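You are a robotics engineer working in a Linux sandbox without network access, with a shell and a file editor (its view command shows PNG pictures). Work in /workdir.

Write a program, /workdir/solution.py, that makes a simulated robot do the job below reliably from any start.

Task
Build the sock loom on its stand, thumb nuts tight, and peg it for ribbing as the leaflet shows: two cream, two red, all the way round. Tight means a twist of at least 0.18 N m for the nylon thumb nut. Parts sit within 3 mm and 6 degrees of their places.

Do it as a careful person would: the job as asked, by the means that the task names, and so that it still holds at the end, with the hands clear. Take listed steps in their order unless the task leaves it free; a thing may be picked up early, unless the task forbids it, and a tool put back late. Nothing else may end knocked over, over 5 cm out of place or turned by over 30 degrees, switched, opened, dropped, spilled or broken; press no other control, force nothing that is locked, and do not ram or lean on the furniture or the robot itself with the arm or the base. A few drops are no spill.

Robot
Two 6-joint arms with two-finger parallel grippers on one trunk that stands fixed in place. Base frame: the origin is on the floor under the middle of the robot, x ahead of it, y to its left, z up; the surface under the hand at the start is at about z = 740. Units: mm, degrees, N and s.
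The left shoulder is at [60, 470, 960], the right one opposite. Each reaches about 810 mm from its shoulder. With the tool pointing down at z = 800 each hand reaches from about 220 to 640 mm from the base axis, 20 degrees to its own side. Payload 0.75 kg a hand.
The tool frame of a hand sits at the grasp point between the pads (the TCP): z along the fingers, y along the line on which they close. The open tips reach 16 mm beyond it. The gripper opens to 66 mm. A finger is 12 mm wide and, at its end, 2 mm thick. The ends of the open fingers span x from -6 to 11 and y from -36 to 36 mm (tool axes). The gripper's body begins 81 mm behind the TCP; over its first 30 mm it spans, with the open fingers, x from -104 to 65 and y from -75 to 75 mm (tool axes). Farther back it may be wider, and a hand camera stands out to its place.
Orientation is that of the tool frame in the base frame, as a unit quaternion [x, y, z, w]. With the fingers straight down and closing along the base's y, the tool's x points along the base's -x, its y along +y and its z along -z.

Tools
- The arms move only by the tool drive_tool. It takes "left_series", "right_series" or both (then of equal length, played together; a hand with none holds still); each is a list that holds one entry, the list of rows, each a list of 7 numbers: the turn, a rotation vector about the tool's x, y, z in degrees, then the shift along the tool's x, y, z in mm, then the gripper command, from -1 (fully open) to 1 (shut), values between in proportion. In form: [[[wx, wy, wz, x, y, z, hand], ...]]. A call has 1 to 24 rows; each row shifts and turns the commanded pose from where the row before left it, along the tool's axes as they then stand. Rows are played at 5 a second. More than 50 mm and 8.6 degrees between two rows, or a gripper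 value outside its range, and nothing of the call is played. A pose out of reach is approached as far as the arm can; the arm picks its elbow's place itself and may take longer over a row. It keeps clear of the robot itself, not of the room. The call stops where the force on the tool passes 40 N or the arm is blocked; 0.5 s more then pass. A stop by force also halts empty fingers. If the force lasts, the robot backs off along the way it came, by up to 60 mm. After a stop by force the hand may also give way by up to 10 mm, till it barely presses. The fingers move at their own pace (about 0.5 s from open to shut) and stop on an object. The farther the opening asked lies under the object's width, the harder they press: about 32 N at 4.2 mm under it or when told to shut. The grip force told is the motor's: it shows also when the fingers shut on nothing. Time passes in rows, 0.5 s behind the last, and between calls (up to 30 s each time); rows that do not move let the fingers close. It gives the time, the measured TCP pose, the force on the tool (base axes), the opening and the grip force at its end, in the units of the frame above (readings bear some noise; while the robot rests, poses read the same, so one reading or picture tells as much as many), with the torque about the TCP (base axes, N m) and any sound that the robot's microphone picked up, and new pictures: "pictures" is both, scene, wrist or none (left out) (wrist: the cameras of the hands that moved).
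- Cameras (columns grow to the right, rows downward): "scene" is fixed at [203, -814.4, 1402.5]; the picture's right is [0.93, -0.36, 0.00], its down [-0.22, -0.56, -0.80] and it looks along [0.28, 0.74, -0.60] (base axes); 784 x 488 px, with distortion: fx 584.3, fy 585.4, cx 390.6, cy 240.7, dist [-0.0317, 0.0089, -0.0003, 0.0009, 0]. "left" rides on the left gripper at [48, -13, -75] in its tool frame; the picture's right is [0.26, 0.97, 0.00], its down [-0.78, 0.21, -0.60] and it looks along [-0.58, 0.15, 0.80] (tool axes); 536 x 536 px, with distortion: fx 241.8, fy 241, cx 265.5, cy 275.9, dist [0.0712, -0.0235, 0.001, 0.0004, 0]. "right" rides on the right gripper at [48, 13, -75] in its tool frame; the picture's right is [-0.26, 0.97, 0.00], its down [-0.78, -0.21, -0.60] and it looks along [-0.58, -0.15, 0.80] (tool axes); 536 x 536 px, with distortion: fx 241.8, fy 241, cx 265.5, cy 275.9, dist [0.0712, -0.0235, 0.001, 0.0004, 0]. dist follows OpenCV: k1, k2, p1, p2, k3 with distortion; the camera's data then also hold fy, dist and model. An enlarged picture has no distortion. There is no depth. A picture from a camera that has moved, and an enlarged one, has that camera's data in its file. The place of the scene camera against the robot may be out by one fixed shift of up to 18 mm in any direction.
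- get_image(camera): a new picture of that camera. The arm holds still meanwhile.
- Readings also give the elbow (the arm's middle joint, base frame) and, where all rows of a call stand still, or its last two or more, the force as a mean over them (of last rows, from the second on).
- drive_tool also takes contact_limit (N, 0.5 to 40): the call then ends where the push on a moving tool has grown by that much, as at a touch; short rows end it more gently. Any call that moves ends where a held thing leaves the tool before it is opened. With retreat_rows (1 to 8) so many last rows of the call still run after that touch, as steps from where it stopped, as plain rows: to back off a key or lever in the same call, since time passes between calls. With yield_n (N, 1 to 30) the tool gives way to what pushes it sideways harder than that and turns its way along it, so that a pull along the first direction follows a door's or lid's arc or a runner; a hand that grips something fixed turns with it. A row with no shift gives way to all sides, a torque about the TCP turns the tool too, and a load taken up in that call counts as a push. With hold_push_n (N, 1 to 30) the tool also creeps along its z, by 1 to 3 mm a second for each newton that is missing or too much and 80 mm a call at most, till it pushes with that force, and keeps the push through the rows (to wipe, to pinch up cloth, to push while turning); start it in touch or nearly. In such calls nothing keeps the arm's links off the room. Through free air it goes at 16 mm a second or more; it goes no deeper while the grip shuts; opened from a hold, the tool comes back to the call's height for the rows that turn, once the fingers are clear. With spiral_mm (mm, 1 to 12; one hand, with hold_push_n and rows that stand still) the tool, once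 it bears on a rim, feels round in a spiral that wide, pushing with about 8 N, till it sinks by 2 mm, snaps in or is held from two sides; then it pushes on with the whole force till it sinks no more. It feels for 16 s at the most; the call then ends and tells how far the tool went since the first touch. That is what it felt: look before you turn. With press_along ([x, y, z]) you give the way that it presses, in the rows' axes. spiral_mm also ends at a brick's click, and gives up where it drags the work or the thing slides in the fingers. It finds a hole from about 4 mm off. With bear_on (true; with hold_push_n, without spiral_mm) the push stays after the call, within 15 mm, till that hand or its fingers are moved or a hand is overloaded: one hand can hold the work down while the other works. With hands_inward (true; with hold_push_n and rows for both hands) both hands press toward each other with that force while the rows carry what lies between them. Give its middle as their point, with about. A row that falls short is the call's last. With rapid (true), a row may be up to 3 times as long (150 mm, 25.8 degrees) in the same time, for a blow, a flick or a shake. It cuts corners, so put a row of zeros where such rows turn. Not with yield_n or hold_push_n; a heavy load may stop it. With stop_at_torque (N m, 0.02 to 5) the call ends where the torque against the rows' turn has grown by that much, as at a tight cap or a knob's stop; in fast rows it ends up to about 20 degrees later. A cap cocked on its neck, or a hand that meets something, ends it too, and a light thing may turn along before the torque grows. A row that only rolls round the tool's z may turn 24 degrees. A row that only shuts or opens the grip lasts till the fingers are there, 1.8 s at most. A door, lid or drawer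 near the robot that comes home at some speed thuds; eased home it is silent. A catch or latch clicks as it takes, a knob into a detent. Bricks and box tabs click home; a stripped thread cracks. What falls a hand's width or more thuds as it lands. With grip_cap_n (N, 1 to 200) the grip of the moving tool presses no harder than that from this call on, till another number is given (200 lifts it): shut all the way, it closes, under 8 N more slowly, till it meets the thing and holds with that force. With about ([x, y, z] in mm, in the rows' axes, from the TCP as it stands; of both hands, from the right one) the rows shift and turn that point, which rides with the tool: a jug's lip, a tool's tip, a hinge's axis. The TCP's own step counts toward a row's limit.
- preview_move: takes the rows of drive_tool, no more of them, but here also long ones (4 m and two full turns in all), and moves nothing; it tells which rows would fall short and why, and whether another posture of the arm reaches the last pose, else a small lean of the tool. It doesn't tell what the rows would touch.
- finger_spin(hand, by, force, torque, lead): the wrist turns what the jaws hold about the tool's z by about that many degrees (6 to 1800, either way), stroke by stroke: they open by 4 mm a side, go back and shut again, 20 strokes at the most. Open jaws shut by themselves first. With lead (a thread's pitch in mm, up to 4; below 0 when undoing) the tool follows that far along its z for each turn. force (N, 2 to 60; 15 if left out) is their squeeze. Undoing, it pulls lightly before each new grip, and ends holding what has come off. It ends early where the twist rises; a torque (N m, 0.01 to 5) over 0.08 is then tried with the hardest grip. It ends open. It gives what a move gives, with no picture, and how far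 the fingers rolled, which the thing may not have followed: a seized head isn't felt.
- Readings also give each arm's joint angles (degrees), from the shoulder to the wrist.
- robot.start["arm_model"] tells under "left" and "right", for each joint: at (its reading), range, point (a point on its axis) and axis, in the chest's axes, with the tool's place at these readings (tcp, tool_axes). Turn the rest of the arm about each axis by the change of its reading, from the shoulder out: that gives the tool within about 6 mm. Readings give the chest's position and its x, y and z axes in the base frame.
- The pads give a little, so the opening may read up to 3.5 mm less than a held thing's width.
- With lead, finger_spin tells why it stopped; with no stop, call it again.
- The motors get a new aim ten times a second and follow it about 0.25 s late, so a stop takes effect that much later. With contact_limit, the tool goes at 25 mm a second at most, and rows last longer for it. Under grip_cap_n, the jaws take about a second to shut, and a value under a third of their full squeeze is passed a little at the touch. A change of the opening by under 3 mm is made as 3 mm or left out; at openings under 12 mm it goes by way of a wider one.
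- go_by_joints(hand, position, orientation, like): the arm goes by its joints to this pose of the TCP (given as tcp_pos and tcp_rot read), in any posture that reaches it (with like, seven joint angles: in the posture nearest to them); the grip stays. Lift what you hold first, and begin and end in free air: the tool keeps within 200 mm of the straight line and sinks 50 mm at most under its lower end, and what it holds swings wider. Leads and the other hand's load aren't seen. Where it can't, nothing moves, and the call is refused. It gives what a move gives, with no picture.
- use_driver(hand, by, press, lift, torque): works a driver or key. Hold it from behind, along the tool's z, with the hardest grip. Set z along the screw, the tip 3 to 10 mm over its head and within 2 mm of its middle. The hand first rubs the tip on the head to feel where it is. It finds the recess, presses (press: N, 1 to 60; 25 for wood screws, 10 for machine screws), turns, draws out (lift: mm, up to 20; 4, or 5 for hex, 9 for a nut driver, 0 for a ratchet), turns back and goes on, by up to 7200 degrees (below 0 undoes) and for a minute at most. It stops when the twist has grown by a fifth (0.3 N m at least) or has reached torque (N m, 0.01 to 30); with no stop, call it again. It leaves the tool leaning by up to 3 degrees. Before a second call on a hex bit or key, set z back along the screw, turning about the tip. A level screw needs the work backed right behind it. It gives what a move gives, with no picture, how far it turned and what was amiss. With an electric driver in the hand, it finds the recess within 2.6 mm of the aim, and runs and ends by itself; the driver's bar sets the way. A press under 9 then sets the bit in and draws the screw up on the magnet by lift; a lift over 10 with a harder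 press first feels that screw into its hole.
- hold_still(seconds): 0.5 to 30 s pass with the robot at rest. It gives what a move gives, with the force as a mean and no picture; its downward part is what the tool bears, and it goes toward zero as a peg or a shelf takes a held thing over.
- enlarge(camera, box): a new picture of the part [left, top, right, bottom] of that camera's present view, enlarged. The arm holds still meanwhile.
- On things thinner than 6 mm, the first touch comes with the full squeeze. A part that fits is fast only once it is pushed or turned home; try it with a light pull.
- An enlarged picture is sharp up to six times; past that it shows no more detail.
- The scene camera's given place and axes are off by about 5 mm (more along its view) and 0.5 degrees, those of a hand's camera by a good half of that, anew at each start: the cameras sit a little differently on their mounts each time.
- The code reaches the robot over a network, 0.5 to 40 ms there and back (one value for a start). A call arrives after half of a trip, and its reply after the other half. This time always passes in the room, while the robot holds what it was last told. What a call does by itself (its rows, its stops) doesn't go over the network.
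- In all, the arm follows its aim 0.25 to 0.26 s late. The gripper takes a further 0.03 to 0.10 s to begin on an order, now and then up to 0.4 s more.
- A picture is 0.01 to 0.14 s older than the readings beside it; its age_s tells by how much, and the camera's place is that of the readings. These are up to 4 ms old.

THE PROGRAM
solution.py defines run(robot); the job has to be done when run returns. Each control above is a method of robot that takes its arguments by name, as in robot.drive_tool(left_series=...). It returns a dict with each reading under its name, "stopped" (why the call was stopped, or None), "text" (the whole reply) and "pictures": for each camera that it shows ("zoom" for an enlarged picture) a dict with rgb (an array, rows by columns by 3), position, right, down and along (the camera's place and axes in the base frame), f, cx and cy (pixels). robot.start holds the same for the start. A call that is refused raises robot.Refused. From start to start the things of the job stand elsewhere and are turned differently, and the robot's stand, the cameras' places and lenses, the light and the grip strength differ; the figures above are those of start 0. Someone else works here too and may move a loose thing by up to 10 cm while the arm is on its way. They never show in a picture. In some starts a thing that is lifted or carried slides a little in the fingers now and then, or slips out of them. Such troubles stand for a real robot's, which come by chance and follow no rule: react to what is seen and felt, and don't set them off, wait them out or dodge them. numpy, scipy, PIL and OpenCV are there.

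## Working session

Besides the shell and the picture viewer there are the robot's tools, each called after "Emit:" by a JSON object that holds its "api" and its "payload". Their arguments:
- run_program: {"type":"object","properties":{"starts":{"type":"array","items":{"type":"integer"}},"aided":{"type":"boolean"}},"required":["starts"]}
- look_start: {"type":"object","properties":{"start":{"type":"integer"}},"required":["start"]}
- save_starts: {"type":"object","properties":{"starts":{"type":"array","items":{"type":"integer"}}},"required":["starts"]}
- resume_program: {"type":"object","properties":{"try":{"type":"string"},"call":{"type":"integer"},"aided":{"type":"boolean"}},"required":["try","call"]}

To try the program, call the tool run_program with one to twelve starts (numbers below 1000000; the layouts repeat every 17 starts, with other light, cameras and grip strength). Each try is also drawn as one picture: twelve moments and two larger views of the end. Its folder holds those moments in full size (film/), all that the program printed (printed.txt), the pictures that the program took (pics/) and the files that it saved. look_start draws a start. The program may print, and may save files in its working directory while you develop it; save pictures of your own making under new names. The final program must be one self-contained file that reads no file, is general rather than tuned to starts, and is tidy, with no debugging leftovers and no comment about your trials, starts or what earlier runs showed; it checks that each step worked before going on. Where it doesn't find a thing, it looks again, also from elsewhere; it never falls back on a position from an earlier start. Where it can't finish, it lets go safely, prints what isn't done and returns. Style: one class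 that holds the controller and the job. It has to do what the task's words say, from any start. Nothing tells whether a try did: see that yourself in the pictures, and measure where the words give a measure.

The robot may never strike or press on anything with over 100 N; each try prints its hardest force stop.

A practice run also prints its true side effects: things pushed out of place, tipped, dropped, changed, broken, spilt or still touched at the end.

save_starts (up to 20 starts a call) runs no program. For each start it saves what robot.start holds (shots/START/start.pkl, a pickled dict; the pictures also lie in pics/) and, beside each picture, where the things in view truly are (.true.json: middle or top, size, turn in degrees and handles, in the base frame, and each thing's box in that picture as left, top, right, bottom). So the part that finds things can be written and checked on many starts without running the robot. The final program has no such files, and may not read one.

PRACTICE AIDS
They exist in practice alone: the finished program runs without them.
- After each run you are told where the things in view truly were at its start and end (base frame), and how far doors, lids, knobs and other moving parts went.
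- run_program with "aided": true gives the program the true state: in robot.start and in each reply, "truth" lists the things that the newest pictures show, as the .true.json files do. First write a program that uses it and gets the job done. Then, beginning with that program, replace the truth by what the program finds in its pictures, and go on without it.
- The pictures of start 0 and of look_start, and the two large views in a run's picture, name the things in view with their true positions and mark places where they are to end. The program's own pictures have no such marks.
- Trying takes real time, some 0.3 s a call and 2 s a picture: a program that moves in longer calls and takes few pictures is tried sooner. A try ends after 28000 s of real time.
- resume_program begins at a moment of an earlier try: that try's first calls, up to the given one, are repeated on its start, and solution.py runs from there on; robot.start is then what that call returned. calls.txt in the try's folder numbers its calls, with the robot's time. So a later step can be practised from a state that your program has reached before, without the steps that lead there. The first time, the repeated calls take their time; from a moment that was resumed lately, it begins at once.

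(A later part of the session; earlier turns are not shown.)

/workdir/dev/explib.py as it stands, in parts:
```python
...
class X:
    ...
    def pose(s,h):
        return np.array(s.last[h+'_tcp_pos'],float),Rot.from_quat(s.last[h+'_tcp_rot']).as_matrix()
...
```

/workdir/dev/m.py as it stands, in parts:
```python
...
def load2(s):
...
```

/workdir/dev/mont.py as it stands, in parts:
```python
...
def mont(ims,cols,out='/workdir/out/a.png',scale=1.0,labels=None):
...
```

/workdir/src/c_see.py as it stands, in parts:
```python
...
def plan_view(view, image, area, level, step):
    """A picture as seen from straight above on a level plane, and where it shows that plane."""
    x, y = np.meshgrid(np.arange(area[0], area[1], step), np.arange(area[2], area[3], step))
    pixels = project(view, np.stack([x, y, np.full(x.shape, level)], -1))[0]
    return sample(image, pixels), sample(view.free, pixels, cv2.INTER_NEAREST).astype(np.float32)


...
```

```bash
cd /workdir; cat src/c_see.py src/d_find.py
```

```text
# ---------------------------------------------------------------- seeing


def make_view(picture, camera, tool, width):
    """A picture with its camera's pose and a mask of what the fingers leave free."""
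    view = SimpleNamespace(rgb=picture["rgb"], camera=camera, f=picture["f"],
                           centre=np.array([picture["cx"], picture["cy"]]), outlines_only=False, likeness={})
    view.tone = cv2.GaussianBlur(view.rgb.astype(np.float32) + 25, (0, 0), 0.8)
    view.free = np.zeros(view.rgb.shape[:2], np.uint8)
    view.free[4:-4, 4:-4] = 1
    for corners in finger_corners(width):
        hull = cv2.convexHull(project(view, carried(tool, corners))[0].astype(np.int32))
        cv2.fillConvexPoly(view.free, hull, 0)
        cv2.polylines(view.free, [hull], True, 0, int(view.f / 20))
    return view


def against_mat(view):
    """The view reduced to what is green and what is not, in which parts show their outlines only."""
    green = 1 + 0.3 * np.tanh((np.log(view.tone[..., 1] / view.tone[..., 0]) + 0.08) / 0.12)
    return SimpleNamespace(**{**vars(view), "tone": np.dstack([green] * 3), "outlines_only": True})


def project(view, points):
    """The pixels and the depths of points."""
    seen = (points - view.camera[:3, 3]) @ view.camera[:3, :3]
    depth = np.maximum(seen[..., 2], 5)
    return seen[..., :2] / depth[..., None] * view.f + view.centre, depth


def sample(image, pixels, how=cv2.INTER_LINEAR):
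    return cv2.remap(image, pixels.astype(np.float32), None, how)


def shown_points(view, points, pixels, others):
    """Which of the points neither the fingers nor the other parts hide."""
    shown = np.flatnonzero(sample(view.free, pixels[None], cv2.INTER_NEAREST)[0])
    for other in others if len(shown) else ():
        local = carried(inv(other.pose), np.vstack([points[shown], view.camera[:3, 3]]))
        shown = shown[~screened(local[:-1], local[-1], other.shape.boxes, 0.7)]
    return shown


def visible_edges(view, shape, pose, others):
    """The part's edge points that the view shows: places, pixels, normals and depths."""
    eye = carried(inv(pose), [view.camera[:3, 3]])[0]
    if shape.profile is None:
        edges = shape.edges[~screened(shape.edges[:, :3], eye, shape.boxes, -0.1, -9.0 * view.outlines_only)]
    else:
        edges = round_outline(shape, eye)
    points = carried(pose, edges[:, :3])
    pixels, depth = project(view, points)
    along = project(view, points + 0.1 * edges[:, 3:] @ pose[:3, :3].T)[0] - pixels
    normals = along[:, ::-1] * [-1, 1] / (np.linalg.norm(along, axis=1, keepdims=True) + 1e-9)
    shown = shown_points(view, points, pixels, others)
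    return points[shown], pixels[shown], normals[shown], depth[shown]


def edge_offsets(view, pixels, normals, reach):
    """How far along each normal the picture's likeliest edge lies, and its contrast."""
    span = float(reach.max())
    steps = np.arange(-span - 1.5, span + 1.6, 0.5)
    lines = pixels[:, None] + normals[:, None] * steps[:, None]
    beside = (normals[:, ::-1] * [1.5, -1.5])[:, None]
    tone = sum(sample(view.tone, lines + k * beside) for k in (-1, 0, 1)) / 3
    slope, level, steps = tone[:, 2:] - tone[:, :-2], tone[:, 2:-2] + 1e-3, steps[2:-2]
    before, here, after = (np.linalg.norm(part / level, axis=2) for part in (slope[:, :-2], slope[:, 1:-1], slope[:, 2:]))
    peak = (here >= after) & (here > before) & (abs(steps) <= reach[:, None])
    merit = peak * np.sqrt(np.minimum(here, 0.3)) * np.exp(-(steps / reach[:, None]) ** 2)
    best = np.arange(len(pixels)), merit.argmax(1)
    bend = np.minimum(before[best] - 2 * here[best] + after[best], -1e-9)
    return steps[best[1]] + 0.25 * (before[best] - after[best]) / bend, here[best] * peak[best]


def fit(shape, start, views, doubt, others=(), reaches=(5, 3, 2, 1.2, 0.7), axes=None):
    """Lays a part's edges on those of the pictures.

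    doubt tells how far the pose may be off, along and about the given axes; reaches tell
    how far to seek the edges, pass by pass.  Gives the pose, the share of the edges that
    were found, their number, and the information that the pictures hold on the pose.
    """
    axes = np.kron(np.eye(2), np.eye(3) if axes is None else axes)
    prior = axes @ np.diag(1 / np.square(doubt, dtype=float)) @ axes.T
    result = SimpleNamespace(pose=start, share=0.0, count=0, information=np.zeros((6, 6)))
    for reach in reaches:
        rows = []
        for view in views:
            points, pixels, normals, depth = visible_edges(view, shape, result.pose, others)
            if len(points):
                scale = view.f / depth
                pull = np.c_[normals, -((pixels - view.centre) * normals).sum(1) / view.f] * scale[:, None]
                pull = pull @ view.camera[:3, :3].T
                wide = np.clip(reach * scale, 2, 40)
                rows.append(np.c_[pull, np.radians(np.cross(points - result.pose[:3, 3], pull)),
                                  np.transpose(edge_offsets(view, pixels, normals, wide)), wide, scale])
        if not rows:
            return SimpleNamespace(pose=start, share=0.0, count=0, information=np.zeros((6, 6)))
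        rows = np.vstack(rows)
        slope, (offset, contrast, wide, scale) = rows[:, :6], rows[:, 6:].T
        trust = np.clip(contrast / 0.06, 0, 1) * (contrast > 0.02)
        change, drift = np.zeros(6), change_between(start, result.pose)
        for width in (0.6, 0.4, 0.3, 0.25):
            weight = trust / (1 + ((offset - slope @ change) / (width * wide)) ** 2) ** 2
            information = slope.T @ (slope * weight[:, None])
            change = np.linalg.solve(information + prior, slope.T @ (weight * offset) - prior @ drift)
        found = (abs(offset - slope @ change) < np.maximum(1, 0.3 * scale)) & (contrast > 0.02)
        result = SimpleNamespace(pose=nudged(result.pose, change), share=found.mean(), count=found.sum(),
                                 information=information)
    return result


def plan_view(view, image, area, level, step):
    """A picture as seen from straight above on a level plane, and where it shows that plane."""
    x, y = np.meshgrid(np.arange(area[0], area[1], step), np.arange(area[2], area[3], step))
    pixels = project(view, np.stack([x, y, np.full(x.shape, level)], -1))[0]
    return sample(image, pixels), sample(view.free, pixels, cv2.INTER_NEAREST).astype(np.float32)


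def edge_directions(views, area, level, step):
    """The direction of the edges on a level plane, as the cosine and sine of twice its angle."""
    total, count = 0, 0
    for view in views:
        tone, shown = plan_view(view, np.log(view.tone), area, level, step)
        shown = cv2.erode(shown, np.ones((5, 5)))[..., None]
        gx, gy = cv2.Sobel(tone, -1, 1, 0) / (8 * step), cv2.Sobel(tone, -1, 0, 1) / (8 * step)
        doubled = np.stack([(gx * gx - gy * gy).sum(2), (2 * gx * gy).sum(2)], -1)
        total = total + shown * doubled / ((gx * gx + gy * gy).sum(2, keepdims=True) + 0.06 ** 2)
        count = count + shown
    return total / np.maximum(count, 1)


def peaks(score, count, apart):
    """The best places of a map of scores, some cells apart."""
    score = score.copy()
    for _ in range(count):
        row, column = np.unravel_index(score.argmax(), score.shape)
        yield row, column, score[row, column]
        cv2.circle(score, (int(column), int(row)), int(apart), float(score.min()), -1)


def wooden_candidates(shape, views, area, floor, count, step=1.5, headings=None):
    """Poses in which a wooden part's top outline and holes match the pictures best."""
    field = edge_directions(views, area, floor + shape.level, step)
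    top = shape.edges[(shape.edges[:, 2] == shape.level) & (shape.edges[:, 5] == 0)]
    half = int(np.linalg.norm(top[:, :2], axis=1).max() / step) + 3
    if headings is None:
        headings = np.arange(0, 180 if shape.half_turn else 360, 2.0)
    best, best_heading = np.full(field.shape[:2], -1, np.float32), np.zeros(field.shape[:2])
    for angle in headings:
        spin = turn(2, angle)[:2, :2]
        cells = np.round(top[:, :2] @ spin.T / step).astype(int) + half
        c, s = (top[:, 3:5] @ spin.T).T
        kernel = np.zeros((2 * half + 1, 2 * half + 1, 2), np.float32)
        np.add.at(kernel, (cells[:, 1], cells[:, 0]), np.c_[s * s - c * c, -2 * s * c] / len(top))
        score = sum(cv2.filter2D(field[..., k], -1, kernel[..., k], borderType=cv2.BORDER_CONSTANT) for k in (0, 1))
        best_heading[score > best] = angle
        best = np.maximum(best, score)
    return [(shift(area[0] + column * step, area[2] + row * step, floor) @ turn(2, best_heading[row, column]), score)
            for row, column, score in peaks(best, count, 6 / step)]


# ---------------------------------------------------------------- finding the parts

TINTS = {"cream": (0.24, 0.05), "white": (0.18, 0.17)}
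MAP_AREA = (60, 860, -720, 760)
PLATFORM_EDGE, PLATFORM_TOP = 165, 950


def tint(rgb):
    """Red and blue against green, which shade leaves alone."""
    tone = np.log(cv2.GaussianBlur(rgb.astype(np.float32), (0, 0), 0.8) + 6)
    return tone[..., ::2] - tone[..., 1:2]


def likeness(view, colour):
    """How like that colour each pixel is, from 0 to 1, judged against the mat."""
    if colour not in view.likeness:
        against = tint(view.rgb) - view.mat_tint
        if colour == "red":
            view.likeness[colour] = np.clip((against[..., 0] - 0.8) / 0.4, 0, 1)
        else:
            off = (against - np.float32(TINTS[colour])) / np.float32([0.11, 0.12])
            view.likeness[colour] = (np.clip(1.5 - (off * off).sum(2), 0, 1)
                                     * np.clip((view.tone[..., 1] - 67) / 23, 0, 1))
    return view.likeness[colour]


def disc(radius):
    reach = np.arange(-int(radius), int(radius) + 1)
    return np.uint8(np.hypot(*np.meshgrid(reach, reach)) <= radius)


def cells(points):
    """The rows and columns of points on a height map, which has a cell for each mm."""
    low, high = np.array(MAP_AREA[::2]), np.array(MAP_AREA[1::2])
    index = (np.clip(points[..., :2], low, high - 1) - low + 0.5).astype(int)
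    return index[..., 1], index[..., 0]


def ground_map(views, level, step=4):
    """The heights of the table, the mat and what stands around it, and the area in which parts may lie."""
    plans = [plan_view(view, tint(view.rgb) - view.mat_tint, MAP_AREA, level, step) for view in views]
    stack = np.ma.array([plan for plan, _ in plans], mask=[np.dstack([shown == 0] * 2) for _, shown in plans])
    colour = np.ma.median(stack, axis=0)
    shown, colour = ~colour.mask[..., 0], colour.filled(9)
    green = cv2.morphologyEx(np.uint8(np.linalg.norm(colour, axis=2) < 0.17), cv2.MORPH_OPEN, disc(2))
    outlines = cv2.findContours(green, cv2.RETR_EXTERNAL, cv2.CHAIN_APPROX_NONE)[0]
    corners = cv2.boxPoints(cv2.minAreaRect(max(outlines, key=cv2.contourArea)))
    mat = cv2.fillConvexPoly(np.zeros_like(green), np.int32(corners.round()), 1)
    (front, right), (back, left) = corners.min(0), corners.max(0)
    table = np.median(colour[(cv2.dilate(mat, disc(7)) > cv2.dilate(mat, disc(2))) & shown], axis=0)
    foreign = np.uint8(shown & (mat == 0) & (np.linalg.norm(colour - table, axis=2) > 0.22))
    foreign[:, :int(front) + 12] = 0
    foreign = cv2.morphologyEx(cv2.morphologyEx(foreign, cv2.MORPH_OPEN, disc(4)), cv2.MORPH_CLOSE, disc(20))
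    behind = np.cumsum(np.maximum.accumulate(foreign, axis=1), axis=1) * step
    beside = (np.arange(len(mat)) < right) | (np.arange(len(mat)) > left)
    tall = np.where(beside[:, None], 60 * foreign, np.minimum(2.2 * behind + 15 * (behind > 0), 260))
    heights = cv2.resize(np.float32(level - (MAT - TABLE) + tall), None, None, step, step, cv2.INTER_NEAREST)
    cv2.fillConvexPoly(heights, np.int32(corners * step), level)
    heights[:, :PLATFORM_EDGE - MAP_AREA[0]] = PLATFORM_TOP
    area = step * np.array([front - 6, back + 30, right - 35, left + 35]) + np.repeat(MAP_AREA[::2], 2)
    return heights, area


def height_map(ground, parts):
    """The ground with the parts on it."""
    heights = np.zeros_like(ground)
    solids = [carried(part.pose, solid) for part in parts for solid in part.shape.solids]
    for solid in sorted(solids, key=lambda corners: corners[:, 2].max()):
        hull = cv2.convexHull(np.int32(np.transpose(cells(solid)[::-1])))
        cv2.fillConvexPoly(heights, hull, float(solid[:, 2].max()))
    return np.maximum(heights, ground)


def overlap(part, others):
    """Whether the part would share room with one of the others."""
    low, high = part.shape.boxes[0]
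    spine = carried(part.pose, np.linspace(low, high, 30) * [0, part.shape.profile is None, 1])
    for other in others:
        local = carried(inv(other.pose), spine)[:, None]
        if ((local > other.shape.boxes[:, 0] - [2, 2, -2]) & (local < other.shape.boxes[:, 1] + [2, 2, -2])).all(2).sum() > 9:
            return True
    return False


def colour_map(views, colour, area, levels, step):
    """How much of the colour all views agree to see at those levels over each place."""
    total, count = 0, 0
    for view in views:
        for level in levels:
            value, shown = plan_view(view, likeness(view, colour), area, level, step)
            total, count = total + value * shown, count + shown
    return total / np.maximum(count, 1.5 * len(levels))


def patch_scores(image, length, width, angle, step):
    """How well a rounded patch of that size stands out from what surrounds it."""
    half = int((length / 2 + 12) / step)
    x, y = np.meshgrid(*[np.arange(-half, half + 1) * step] * 2)
    along, across = np.tensordot(turn(2, -angle)[:2, :2], [x, y], 1)
    outside = np.hypot(np.maximum(abs(along) - (length - width) / 2, 0), across) - width / 2
    patch, rim = outside < -1, (outside > 3) & (outside < 9)
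    return cv2.filter2D(image, -1, np.float32(patch / patch.sum() - rim / rim.sum()))


def round_candidates(shape, colour, views, area, heights, count, step=1.5):
    """Places where a round part of that colour may stand or lie, each with the poses that it may have there."""
    places = np.stack(np.meshgrid(np.arange(area[0], area[1], step), np.arange(area[2], area[3], step)), -1)
    floor, angles = heights[cells(places)], np.arange(0, 180, 10)
    if shape is PEG:
        standing = patch_scores(colour_map(views, colour, area, [floor + 20, floor + 28, floor + 36], step), 11, 11, 0, step)
        flat = colour_map(views, colour, area, [floor + 6], step)
        lying = np.array([patch_scores(flat, 46, 11, angle, step) for angle in angles])
    else:
        standing = patch_scores(colour_map(views, colour, area, [floor + 14], step), 25, 25, 0, step)
    for row, column, score in peaks(standing, count + 8, 10 / step):
        spot = shift(*places[row, column], floor[row, column])
        if score > 0.25 and shape is PEG:
            yield [spot, shift(z=-TENON) @ spot]
        elif score > 0.35:
            yield [spot] + [spot @ turn(2, angle) @ NUT.lying for angle in range(0, 360, 30)]
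    for row, column, score in peaks(lying.max(0), 5, 14 / step) if shape is PEG else ():
        spot = shift(*places[row, column], floor[row, column]) @ turn(2, angles[lying[:, row, column].argmax()])
        if score > 0.45:
            yield [spot @ turn(2, end) @ shift(along) @ PEG.lying for end in (0, 180) for along in (-4, 2)]


def colour_share(part, views, others):
    """How much of the round part's body has its colour in the views."""
    body = carried(part.pose, [(0, 0, z) for z in range(17, 51, 3)] if part.shape is PEG else ring(0, 0, 13, 8, 12)[:, :3])
    values = []
    for view in views:
        pixels = project(view, body)[0]
        values += [sample(likeness(view, part.colour), pixels[None])[0, shown_points(view, body, pixels, others)]]
    values = np.concatenate(values)
    return values.mean() if len(values) else 0.0


def resting_fit(part, views, others, doubt=(4, 4, 1.5), reaches=(3, 2, 1, 0.7)):
    """Fits a part that rests on something level."""
    upright = part.shape.profile is not None and lean(part.pose) < 30
    return fit(part.shape, part.pose, views, [*doubt, 0.7, 0.7, 0.01 if upright else 10], others, reaches)


def nearby(parts, pose, distance):
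    return [part for part in parts if np.linalg.norm(part.pose[:2, 3] - pose[:2, 3]) < distance]


def find_wooden(shape, count, views, area, level, known):
    """Up to that many wooden parts of one shape that are not yet known."""
    found = []
    for floor in (level, level - (MAT - TABLE), level + 25):
        if len(found) < count:
            headings = np.arange(0, 180 if shape.half_turn else 360, 3.0)
            for pose, _ in wooden_candidates(shape, views, area, floor, 3 * count + 3, 2, headings):
                if len(found) < count and not overlap(make_part(shape, pose), known + found):
                    seen = fit(shape, pose, views, [5, 5, 3, 2, 2, 3], known + found, (4, 2.5, 1.5, 1))
                    if seen.share > 0.65 and seen.count > 150:
                        found.append(make_part(shape, seen.pose))
    return found


def find_round(shape, colour, views, area, ground, known, count):
    """Pegs or nuts of one colour that are not yet known, the surest first."""
    wood = [part for part in known if part.shape.profile is None]
    found = []
    for poses in round_candidates(shape, colour, views, area, height_map(ground, wood), count):
        middle = carried(poses[0], shape.boxes[0]).mean(0)[None]
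        close = [view for view in views if sample(view.free, project(view, middle)[0][None], cv2.INTER_NEAREST)[0, 0]]
        if len(close) < 2 or ground[cells(middle[0])] > MAT + 15:
            continue
        others = nearby(known, poses[0], 170)
        poses = [pose for pose in poses if pose[2, 3] > ground[cells(middle[0])] - 4]
        rough = [resting_fit(make_part(shape, pose), close, others, reaches=(4, 2)) for pose in poses]
        seen = resting_fit(make_part(shape, max(rough, key=lambda result: result.share).pose), close, others, (3, 3, 3))
        part = make_part(shape, seen.pose, colour)
        part.marks = seen.share, colour_share(part, close, others), seen.count
        found.append(part)
    return sorted(found, key=lambda part: -part.marks[0] * part.marks[1])
```

```bash
cd /workdir; cat src/k_class.py src/z_dev.py dev/xl.py dev/m.py dev/mk.sh dev/st.py dev/c8.py
```

```text
# ---------------------------------------------------------------- the robot and the job

OPEN = 66.0
WHOLE_VIEW, TOP_HALVES = (70, 0, 466, 396), ((0, 0, 290, 290), (246, 0, 536, 290))
CALIBRATION_LOOKS = ((0, 20, 0, 340), (0, 20, 70, 290), (50, 30, 0, 280), (0, 40, 0, 320),
                     (-50, 30, 0, 280), (0, 20, -70, 290), (0, 15, 0, 190))


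class LoomBuilder:
    def __init__(self, robot):
        self.robot = robot
        self.readings = robot.start
        self.aim = {hand: read_pose(robot.start, hand) for hand in SIDE}
        self.stated_mount = {hand: inv(self.aim[hand]) @ camera_pose(robot.start["pictures"][hand]) for hand in SIDE}
        self.mount = dict(self.stated_mount)
        self.offset = {hand: np.zeros(6) for hand in SIDE}
        self.opening = {hand: OPEN for hand in SIDE}
        self.stand = SimpleNamespace(shape=STAND, pose=None)
        self.sightings = []

    # ------------------------------------------------------------ moving

    def joints(self, hand):
        """The true joint angles."""
        return read_joints(self.readings, hand) + self.offset[hand]

    def tool(self, hand):
        """The true pose of the tool."""
        return forward(hand, self.joints(hand))[0]

    def aimed(self, hand):
        """The true joint angles that the motors aim at."""
        return backward(hand, self.aim[hand]) + self.offset[hand]

    def play(self, hand, path, **options):
        """Drives the joints through the path, a row for each step; gives why it stopped, if it did."""
        rows, last, stops = [], self.aim[hand], np.array([self.aimed(hand), *path]) - self.offset[hand]
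        for a, b in zip(stops, stops[1:]):
            step = change_between(last, forward(hand, b)[0])
            count = 1 + int(max(np.linalg.norm(step[:3]) / 46, np.linalg.norm(step[3:]) / 8))
            for pose in forward(hand, np.linspace(a, b, count + 1)[1:])[0]:
                step = change_between(np.eye(4), inv(last) @ pose)
                rows.append(([*step[3:].tolist(), *step[:3].tolist(), 1 - self.opening[hand] / 33], pose))
                last = pose
        for first in range(0, len(rows), 24):
            batch = rows[first:first + 24]
            self.readings = self.robot.drive_tool(**{hand + "_series": [[row for row, _ in batch]]}, **options)
            self.aim[hand] = batch[-1][1]
            if self.readings["stopped"]:
                self.aim[hand] = read_pose(self.readings, hand)
                return self.readings["stopped"]
        return None

    def glide(self, hand, stops, pace=42.0):
        """Moves by the joints through the stops, gently at both ends, at up to pace mm a row."""
        stops = np.array([self.aimed(hand), *stops])
        fine = np.vstack([np.linspace(a, b, 20, endpoint=False) for a, b in zip(stops, stops[1:])] + [stops[-1]])
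        poses = forward(hand, fine)[0]
        steps = change_between(poses[:-1], poses[1:])
        cost = np.maximum(np.linalg.norm(steps[:, :3], axis=1) / pace, np.linalg.norm(steps[:, 3:], axis=1) / 7.5)
        done = np.r_[0, np.cumsum(cost + 1e-9)]
        count = int(np.ceil(done[-1])) + 1
        stride = np.minimum(np.minimum(np.arange(count), np.arange(count)[::-1]) + 1, 2)
        marks = np.cumsum(stride) / stride.sum() * done[-1]
        return self.play(hand, np.transpose([np.interp(marks, done, joint) for joint in fine.T]))

    def park(self, hand):
        side = SIDE[hand]
        self.glide(hand, [backward(hand, shift(330, -430 * side, 1010) @ turn(2, 10 * side) @ DOWN)])

    # ------------------------------------------------------------ looking

    def look(self, hand, box):
        picture = self.robot.enlarge(camera=hand, box=[int(edge) for edge in box])["pictures"]["zoom"]
        tool = self.tool(hand)
        view = make_view(picture, tool @ self.mount[hand], tool, self.readings[hand + "_width"])
        view.hand, view.motors = hand, read_joints(self.readings, hand)
        return view

    def face(self, hand, spot, bearing, tilt, roll, distance, low=11):
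        """Brings the camera to that distance from the spot, which it then sees clear of the fingers."""
        for more in range(0, 40, 3):
            pose = (shift(*spot) @ turn(2, bearing) @ turn(1, -tilt - more) @ DOWN @ turn(2, roll)
                    @ shift(*(turn(1, -low)[:3, 2] * -distance - self.mount[hand][:3, 3])))
            q = backward(hand, pose)
            if np.all((q > JOINT_RANGE[0] + [0, 0, 25, 0, 0, 0]) & (q < JOINT_RANGE[1])):
                self.glide(hand, [q])
                return True
        return False

    def find_stand(self, view, area):
        """The stand's pose in a view whose camera may be some degrees off, or None."""
        plain, doubt, fits = against_mat(view), [20, 20, 10, 3, 3, 5], []
        for pose, _ in wooden_candidates(STAND, [plain], area, MAT, 5, step=4, headings=np.arange(-45, 46, 3.0)):
            pose = fit(STAND, pose, [plain], doubt, reaches=(25, 20, 15, 10, 6, 3)).pose
            fits.append(fit(STAND, pose, [view], doubt, reaches=(2.5, 2, 1.5, 1, 1)))
        best = max(fits, key=lambda result: result.share * (result.count > 250))
        return best.pose if best.share > 0.75 and best.count > 250 else None

    def calibrate(self):
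        """Finds the stand and, from views of it, the errors of the joints and of the cameras' mounts."""
        for hand in SIDE:
            self.park(hand)
        for hand, side in SIDE.items():
            for x, y in ((435, 20), (500, 20), (370, 20), (435, 150), (435, -110)):
                self.face(hand, (x, y, MAT), 0, 5, -15 * side, 400)
                place = self.find_stand(self.look(hand, (0, 0, 536, 536)), (200, 700, -300, 340))
                if place is not None:
                    break
            x, y, _ = place[:3, 3]
            self.stand.pose = shift(x, y, MAT) @ turn(2, heading(place))
            outward = np.degrees(np.arctan2(y - SHOULDER[hand][1], x - SHOULDER[hand][0]))
            for swing, tilt, roll, distance in CALIBRATION_LOOKS:
                if self.face(hand, (x, y, MAT + 20), outward + swing, tilt, roll, distance):
                    view = self.look(hand, WHOLE_VIEW)
                    pose = self.find_stand(view, (x - 200, x + 200, y - 220, y + 220))
                    if pose is not None:
                        self.note_sighting(view, self.stand, pose)
            self.park(hand)
        self.adjust([self.stand])

    def note_sighting(self, view, part, start):
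        """Keeps a part's pose as one picture tells it, with the weight that this deserves."""
        seen = fit(part.shape, start, [view], [5, 5, 5, 2, 2, 2], reaches=(3, 2, 1, 1))
        if seen.share > 0.75 and seen.count > 100:
            spread = 4 * inv(seen.information + 1e-3 * np.eye(6)) + np.diag(np.repeat([0.35, 0.08], 3) ** 2)
            self.sightings.append(SimpleNamespace(hand=view.hand, motors=view.motors, part=part,
                                                  pose=inv(view.camera) @ seen.pose,
                                                  weight=np.linalg.cholesky(inv(spread)).T))

    def adjust(self, parts):
        """Finds the joints' offsets, the cameras' mounts and the parts' places that suit all sightings."""
        doubt = np.r_[[1.5, 1.5, 1.5, 3, 2, 5, 3, 3, 3, 0.4, 0.4, 0.4] * 2, [50, 50, 0.5, 10] * len(parts)]

        def unpack(x):
            arms = {hand: (x[12 * i:][:6], nudged(self.stated_mount[hand], x[12 * i + 6:][:6]))
                    for i, hand in enumerate(SIDE)}
            return arms, [nudged(part.pose, [dx, dy, MAT + dz - part.pose[2, 3], 0, 0, spin])
                          for part, (dx, dy, dz, spin) in zip(parts, x[24:].reshape(-1, 4))]

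        def misses(x):
            arms, poses = unpack(x)
            found = [x / doubt]
            for hand, (offset, mount) in arms.items():
                seen = [s for s in self.sightings if s.hand == hand]
                told = forward(hand, np.array([s.motors for s in seen]) + offset)[0] @ mount @ [s.pose for s in seen]
                truly = np.array([poses[[id(part) for part in parts].index(id(s.part))] for s in seen])
                found.append(([s.weight for s in seen] @ change_between(truly, told)[..., None]).ravel())
            return np.concatenate(found)

        x = least_squares(misses, np.zeros(len(doubt)), loss="soft_l1").x
        x = least_squares(misses, x, loss="cauchy", f_scale=2).x
        self.residual, self.calib = misses(x)[len(x):].reshape(-1, 6), x
        arms, poses = unpack(x)
        for hand, (offset, mount) in arms.items():
            self.offset[hand], self.mount[hand] = offset, mount
        for part, pose in zip(parts, poses):
            part.pose = pose

    def survey_views(self, hand):
        """Pictures of the hand's half of the table from several places."""
        side, views = SIDE[hand], []
        x, y, _ = self.stand.pose[:3, 3]
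        for ahead, aside, tilt in ((-130, 400, 0), (-20, 400, 5), (80, 400, 15), (170, 400, 25),
                                   (170, 130, 25), (80, 130, 15), (-20, 130, 5), (-130, 130, 0)):
            if self.face(hand, (x + ahead, y - side * aside, MAT), 0, tilt, -15 * side, 330, low=2):
                views += [self.look(hand, box) for box in TOP_HALVES]
        return views


import pickle, time, base64, zlib, traceback
np.set_printoptions(precision=2,suppress=True,linewidth=170)
class Spy:
    def __init__(s,robot,n=0): s._r=robot; s.start=robot.start; s.Refused=robot.Refused; s.log=[]; s.n=n
    def __getattr__(s,name):
        f=getattr(s._r,name)
        def g(**k):
            r=f(**k); s.n+=1
            s.log.append(dict(n=s.n,name=name,args=k,res={a:b for a,b in r.items() if a!='pictures'})); return r
        return g
LOG=open('log.txt','w')
def say(*a): print(*a,file=LOG,flush=True)
def slim(v): return SimpleNamespace(**{k:a for k,a in vars(v).items() if k not in('tone',)})
class Dev(LoomBuilder):
    def __init__(s,robot,state=None,n=0):
        if state is None: super().__init__(Spy(robot))
        else:
            st=pickle.loads(zlib.decompress(base64.b85decode(state))); vars(s).update(st)
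            s.robot=Spy(robot,st.get('ncall',n)); s.readings=robot.start
        s.views=[]
    def look(s,hand,box):
        v=super().look(hand,box); v.truth=s.robot.log[-1]['res'].get('truth'); v.n=s.robot.n; s.views.append(slim(v)); return v
    def play(s,hand,path,**o):
        r=super().play(hand,path,**o)
        if r: say('STOP',s.robot.n,hand,r)
        return r
    def checkpoint(s):
        pickle.dump({k:a for k,a in vars(s).items() if k not in('robot','views')}|dict(ncall=s.robot.n),open(f'ck{s.robot.n}.pkl','wb'))
    def dump(s,name='dump.pkl'):
        pickle.dump({k:a for k,a in vars(s).items() if k!='robot'}|dict(log=s.robot.log,ncall=s.robot.n),open(name,'wb'))
PINCH=np.array([3.5,0,9.])
DEAD=np.array([.28,.75,.4,.24,.26,.3])
def grasp(z,yaw,tilt=0,x=0,y=0): return shift(x,y,z)@turn(2,yaw)@turn(1,-tilt)@DOWN@shift(*-PINCH)
def quat(p): return Rotation.from_matrix(p[:3,:3]).as_quat().tolist()
class X(Dev):
    def lag(s,h): return s.aimed(h)-s.joints(h)
    def tell(s,h,tag,target=None):
        r=s.readings
        say(f'{s.robot.n} {tag} t={r["time"]} p',s.tool(h)[:3,3],'sag',s.sag[h],'F',r[h+'_wrist_force'],'w',r[h+'_width'],r[h+'_grip_force'],'' if target is None else change_between(target,s.tool(h)))
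    def extra(s):
        say('   >',' | '.join(l for l in s.readings['text'].split('\n') if not l.startswith(('left_','right_','chest','time','truth','left joints','right joints')))[:700])
    def resync(s,h):
        m=forward(h,s.joints(h)+s.sag[h]-s.offset[h])[0]
        s.readings=s.robot.go_by_joints(hand=h,position=m[:3,3].tolist(),orientation=quat(m)); s.aim[h]=m
    def follow(s,h,Q,learn=.8,**o):
        Q=np.array([s.joints(h),*Q]); way=np.clip(np.diff(Q,axis=0)*(len(Q)-1)/.1,-1,1)
        r=s.play(h,Q[1:]+s.sag[h]+DEAD*way,**o)
        if not r: s.sag[h]=s.sag[h]+learn*(Q[-1]-s.joints(h))
        return r
    def line(s,h,pose,pace=8.,**o):
        a=s.tool(h); ch=change_between(a,pose); n=int(np.ceil(max(np.linalg.norm(ch[:3])/pace,np.linalg.norm(ch[3:])/5)))+1
        st=np.minimum(np.arange(n)[::-1]+1,2); f=np.cumsum(st)/st.sum()
        return s.follow(h,backward(h,np.array([nudged(a,ch*k) for k in f])),**o)
    def go(s,h,pose):
        s.glide(h,[backward(h,pose)+s.sag[h]])
    def grip(s,h,w,**o):
        s.opening[h]=w; return s.play(h,[s.aimed(h)],**o)
    def trim(s,h,held,target,tol=.3):
        "held: pose of the point in the tool; target: where it should land by the shoulder alone"
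        for k in range(5):
            q=s.joints(h); q1=q.copy(); I=[1,3,4,5]
            for it in range(3):
                P=forward(h,q1)[0]@held; e=change_between(P,target)
                J=change_between(P,forward(h,q1+.01*np.eye(6))[0]@held).T/.01
                W=np.array([1,1,1,.05,.05,1.]); q1[I]+=np.linalg.lstsq(J[:,I]*W[:,None],e*W,rcond=None)[0]
            d=q1-q; q2=q.copy(); q2[1]=q1[1]; e=change_between(forward(h,q2)[0]@held,target)
            say('   trim',k,e,d)
            if np.linalg.norm(e[:2])<tol and abs(e[5])<.3: break
            d[1]=0; d[abs(d)<.04]=0
            s.follow(h,[q+d/2,q+d],learn=.7)
        return q2
import sys,glob,pickle,json,time; sys.path.insert(0,'/workdir/dev')
for _f in sorted(glob.glob('/workdir/src/[a-y]_*.py')): exec(compile(open(_f).read(),_f,'exec'))
from mont import mont
np.set_printoptions(precision=2,suppress=True,linewidth=170)
def overlay(view,items,others=(),sc=1,im=None):
    if im is None: im=cv2.resize(view.rgb[:,:,::-1],None,fx=sc,fy=sc,interpolation=cv2.INTER_CUBIC)
    for shape,pose,*col in items:
        for p in visible_edges(view,shape,pose,others)[1]:
            cv2.circle(im,tuple(int(a) for a in np.round(((p+.5)*sc-.5)*8)),6,col[0] if col else (0,255,255),-1,cv2.LINE_AA,3)
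    return im
def undist(p):
    K=np.array([[p['f'],0,p['cx']],[0,p['fy'],p['cy']],[0,0,1]]); N=K.copy(); N[1,1]=p['f']
    return dict(p,rgb=cv2.undistort(p['rgb'],K,np.array(p['dist'],float),None,N))
def load(path):
    D=SimpleNamespace(**pickle.load(open(f'/workdir/runs/{path}/dump.pkl','rb')))
    for v in D.views: v.outlines_only=False; v.likeness={}; v.tone=cv2.GaussianBlur(v.rgb.astype(np.float32)+25,(0,0),0.8)
    return D
def alltruth(D):
    out={}
    for l in D.log:
        for t in l['res'].get('truth') or []: out[(t['name'],tuple(t['centre']))]=t
    return list(out.values())
def load2(s):
    D=load(f'009_start{s}')
    for v in D.views: v.camera=forward(v.hand,v.motors+D.offset[v.hand])[0]@D.mount[v.hand]
    T=alltruth(D); A=[];B=[]
    for t in T:
        if t['name'] in('loom rail','loom cross bar'):
            p=min(D.parts[2:],key=lambda p:np.linalg.norm(p.pose[:2,3]-t['centre'][:2])); A.append(t['centre'][:2]);B.append(p.pose[:2,3])
    M=cv2.estimateAffinePartial2D(np.array(A,'f4'),np.array(B,'f4'),method=cv2.LMEDS)[0]
    for t in T: t['xy']=M@np.r_[t['centre'][:2],1]
    D.T=T; D.V=D.views[D.nsurvey:]
    for h in SIDE:
        M=np.vstack([sample(tint(v.rgb),px)[0][sample(v.free,px,0)[0]>0] for v in D.views[:D.nsurvey] if v.hand==h for px in [project(v,carried(D.stand.pose,frame(112,-130,130,0)[:,:3]))[0][None]]])
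        for v in D.views:
            if v.hand==h: v.mat_tint=np.median(M,0)
    for p,sh in zip(D.parts,(STAND,HOLDER,RAIL,RAIL,BAR,BAR)): p.shape=sh; p.colour=None
    return D
#!/bin/sh
cd /workdir; cat src/[a-y]_*.py src/z_dev.py "$@" > solution.py; python3 -c "import ast;ast.parse(open('/workdir/solution.py').read())"
# usage: st.py pickle > state literal (slim) for resume experiments
import sys,pickle,base64,zlib
D=pickle.load(open(sys.argv[1],'rb'))
for k in ('views','log','readings','residual','calib','shots'): D.pop(k,None)
print('STATE=%r'%base64.b85encode(zlib.compress(pickle.dumps(D))))
exec(open('/workdir/dev/m.py').read())
ims=[]
for s in map(int,sys.argv[1:]):
    D=load2(s); V=D.V; t=time.time(); z=D.stand.pose[2,3]+.7
    ground,area=ground_map(V,z); known=[D.stand]; t1=time.time()-t
    for sh,n in ((HOLDER,1),(RAIL,2),(BAR,2)): known+=find_wooden(sh,n,V,area,z,known)
    print(s,area-np.repeat(D.stand.pose[:2,3],2),len(known),[round(lean(p.pose),1) for p in known],round(t1,1),round(time.time()-t,1))
    wood=list(known)
    for sh,col,n in ((NUT,'white',4),(PEG,'red',6),(PEG,'cream',6)):
        C=find_round(sh,col,V,area,ground,known,n); o=''; acc=[]
        for p in C:
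            if overlap(p,acc+known): continue
            acc.append(p); c=carried(p.pose,[(0,0,26.5 if sh is PEG else 8)])[0]
            t_=min(D.T,key=lambda t:np.linalg.norm(t['xy']-c[:2])); d=np.linalg.norm(t_['xy']-c[:2])
            o+=f" {p.marks[0]*100:.0f}/{p.marks[1]*100:.0f}{'L' if lean(p.pose)>30 else ''}"+(f":{t_['name'][0]}{d:.0f}z{c[2]-t_['centre'][2]:.0f}" if d<12 else f"?({c[0]:.0f},{c[1]:.0f})")
        print('  ',col,o,round(time.time()-t,1)); known+=acc[:n]
    H=height_map(ground,known); ims.append(np.ascontiguousarray(np.uint8(np.clip((H-730)*2.5,0,255)).T[::-1,::-1]))
mont(ims,3,scale=.35,out=f'/workdir/out/a{sys.argv[1]}.png')
```

View /workdir/start0/pics/000_scene.png

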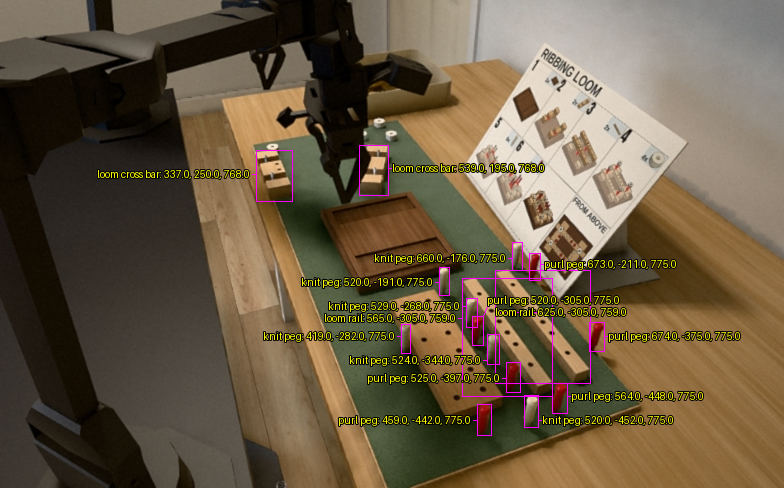

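```bash
cd /workdir; cat dev/x1.py dev/x2.py dev/mont.py; ls runs | tr '\n' ' '; ls runs/011_start3 runs/014_start3 runs/009_start3; cat runs/014_start3/log.txt | head -50; ls shots/0 shots/0/pics; ls out | head -30
```

```text
def run(robot):
    b=Dev(robot)
    try:
        b.calibrate(); say(b.calib); say(b.residual); say(b.stand.pose); say('t',b.readings['time'])
        b.nsurvey=len(b.views)
        for h in SIDE: b.survey_views(h); b.park(h)
        say('t',b.readings['time'])
    finally: b.dump()
def run(robot):
    b=X(robot,STATE); h='left'
    try:
        P=shift(434,40,870)@turn(2,-45)@turn(1,-15)@DOWN
        b.grip(h,0); b.go(h,P); b.line(h,shift(z=-10)@P,3)
        for j,st,n in ((4,.06,18),(3,.06,18),(2,.08,20),(1,.12,18),(0,.06,16)):
            c=b.aimed(h); q0=b.joints(h); e=np.eye(6)[j]
            for sg in (1,-1):
                L=[]
                for k in range(n):
                    c=c+sg*st*e; q=b.joints(h); b.play(h,[c]); L.append(b.joints(h)-q)
                L=np.array(L); say(j,sg,st,np.round(L[:,j]*100).astype(int),'others',np.round(100*abs(L).max(0)).astype(int))
            b.play(h,[c+e*DEAD[j]])
    except Exception: say(traceback.format_exc())
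    finally: b.dump()
import cv2,numpy as np,sys
def mont(ims,cols,out='/workdir/out/a.png',scale=1.0,labels=None):
    ims=[cv2.imread(i) if isinstance(i,str) else i for i in ims]
    ims=[cv2.resize(i,None,fx=scale,fy=scale,interpolation=cv2.INTER_AREA) if scale!=1 else i for i in ims]
    H=max(i.shape[0] for i in ims);W=max(i.shape[1] for i in ims)
    rows=(len(ims)+cols-1)//cols
    M=np.zeros((H*rows,W*cols,3),np.uint8)
    for k,i in enumerate(ims):
        if i.ndim==2: i=cv2.cvtColor(i,cv2.COLOR_GRAY2BGR)
        i=i.copy()
        if labels: cv2.putText(i,str(labels[k]),(4,16),0,0.55,(0,255,255),2)
        M[k//cols*H:k//cols*H+i.shape[0],k%cols*W:k%cols*W+i.shape[1]]=i
    cv2.imwrite(out,M)
if __name__=='__main__':
    mont(sys.argv[3:],int(sys.argv[1]),scale=float(sys.argv[2]),labels=[a.split('/')[-1][:-4] for a in sys.argv[3:]])
002_start13 003_start6 004_start6 005_start0 005_start10 005_start6 005_start8 006_start10 006_start8 007_start0 007_start6 008_start0 008_start10 008_start16 008_start8 009_start0 009_start1 009_start10 009_start11 009_start16 009_start2 009_start3 009_start4 009_start5 009_start7 009_start8 009_start9 010_start3 011_start3 012_start3 013_start3 014_start3 runs/009_start3:
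calls.txt
dump.pkl
film
film.png
log.txt
pics
printed.txt
solution.py

runs/011_start3:
calls.txt
dump.pkl
film
film.png
log.txt
pics
printed.txt
solution.py

runs/014_start3:
calls.txt
dump.pkl
film
film.png
log.txt
printed.txt
solution.py
4 1 0.06 [-26  -5   1   5   0  77   1 -26   3  -4  47   7   0   1   0   1   1   0] others [ 6  8 23 34 77  6]
4 -1 0.06 [  0  12   0   3   0 -14   0   0   3  -4   0   0  -1 -14   0 -69   1   0] others [ 1  2  4 38 69 26]
3 1 0.06 [-7 -8 -2  0  0 80  0  0  0  0  0 -1  1  1  0  0 47  2] others [ 4  4  7 80 14 17]
3 -1 0.06 [  0   0  -4   0   0   0   0 -54   2   0   0   0  10   0 -29  -4   1   0] others [ 2  2  2 54 24 16]
2 1 0.08 [ 1 11 11 -9  1 19  5 37  2  5  0  0  0 22  8  6 12 -3  1  1] others [ 3  9 37  9 56  5]
2 -1 0.08 [  0   1  -1   0  -3   0   1  -2  -4  -4  -2  -8  -3  -4 -35  -3  -1  -4  -3 -10] others [ 2  1 35 25 33  7]
1 1 0.12 [ 1  0  0  1  1  1 19  4  2 40 20  3  3 19 30  1 -1  1] others [ 3 40 15 22 49  9]
1 -1 0.12 [  1   0   0   0   1   1   0   0   0   0   0   0   0  -2  -1   0 -25 -16] others [ 2 25 11  5 41  1]
0 1 0.06 [ 0  0  0 -1  1  0  1  1 15  0 16  5 10  4  5  1] others [16  7 13 20 44 18]
0 -1 0.06 [  0  -1   0   0   0   0   0  -1   0   0  -1  -1  -1 -11  -6 -14] others [14  5  8 10 29 12]
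shots/0:
pics
start.pkl

shots/0/pics:
000_left.json
000_left.png
000_left.true.json
000_right.json
000_right.png
000_right.true.json
000_scene.json
000_scene.png
000_scene.true.json
a.png
a0.png
a7.png
b.png
cal6.pkl
camposes.pkl
l1
l2
m0.png
m1.png
m2.png
r0.png
r6.png
r8.png
sight1.pkl
sight10.pkl
sight16.pkl
sight3.pkl
sight5.pkl
sight9.pkl
t10.png
t8.png
top0.png
top1.png
top10.png
top11.png
top12.png
top13.png
top14.png
top15.png
```

```bash
cd /workdir; cat > dev/d1.py <<'E'
exec(open('/workdir/dev/m.py').read())
ims=[]
for s in map(int,sys.argv[1:]):
    D=load2(s); x,y,z=D.stand.pose[:3,3]; area=(x-210,x+260,y-520,y+520)
    P=[plan_view(v,v.rgb,area,z+14,1.1) for v in D.V]
    st=np.ma.array([p for p,_ in P],mask=[np.dstack([m==0]*3) for _,m in P])
    im=np.ma.median(st,axis=0).filled(0).astype('u1')
    ims.append(np.ascontiguousarray(im.transpose(1,0,2)[::-1,::-1,::-1]))
mont(ims,2,labels=sys.argv[1:],scale=.85)
E
python3 dev/d1.py 1 3 4 5 8 9 10 16
```

```text
(no output)
```

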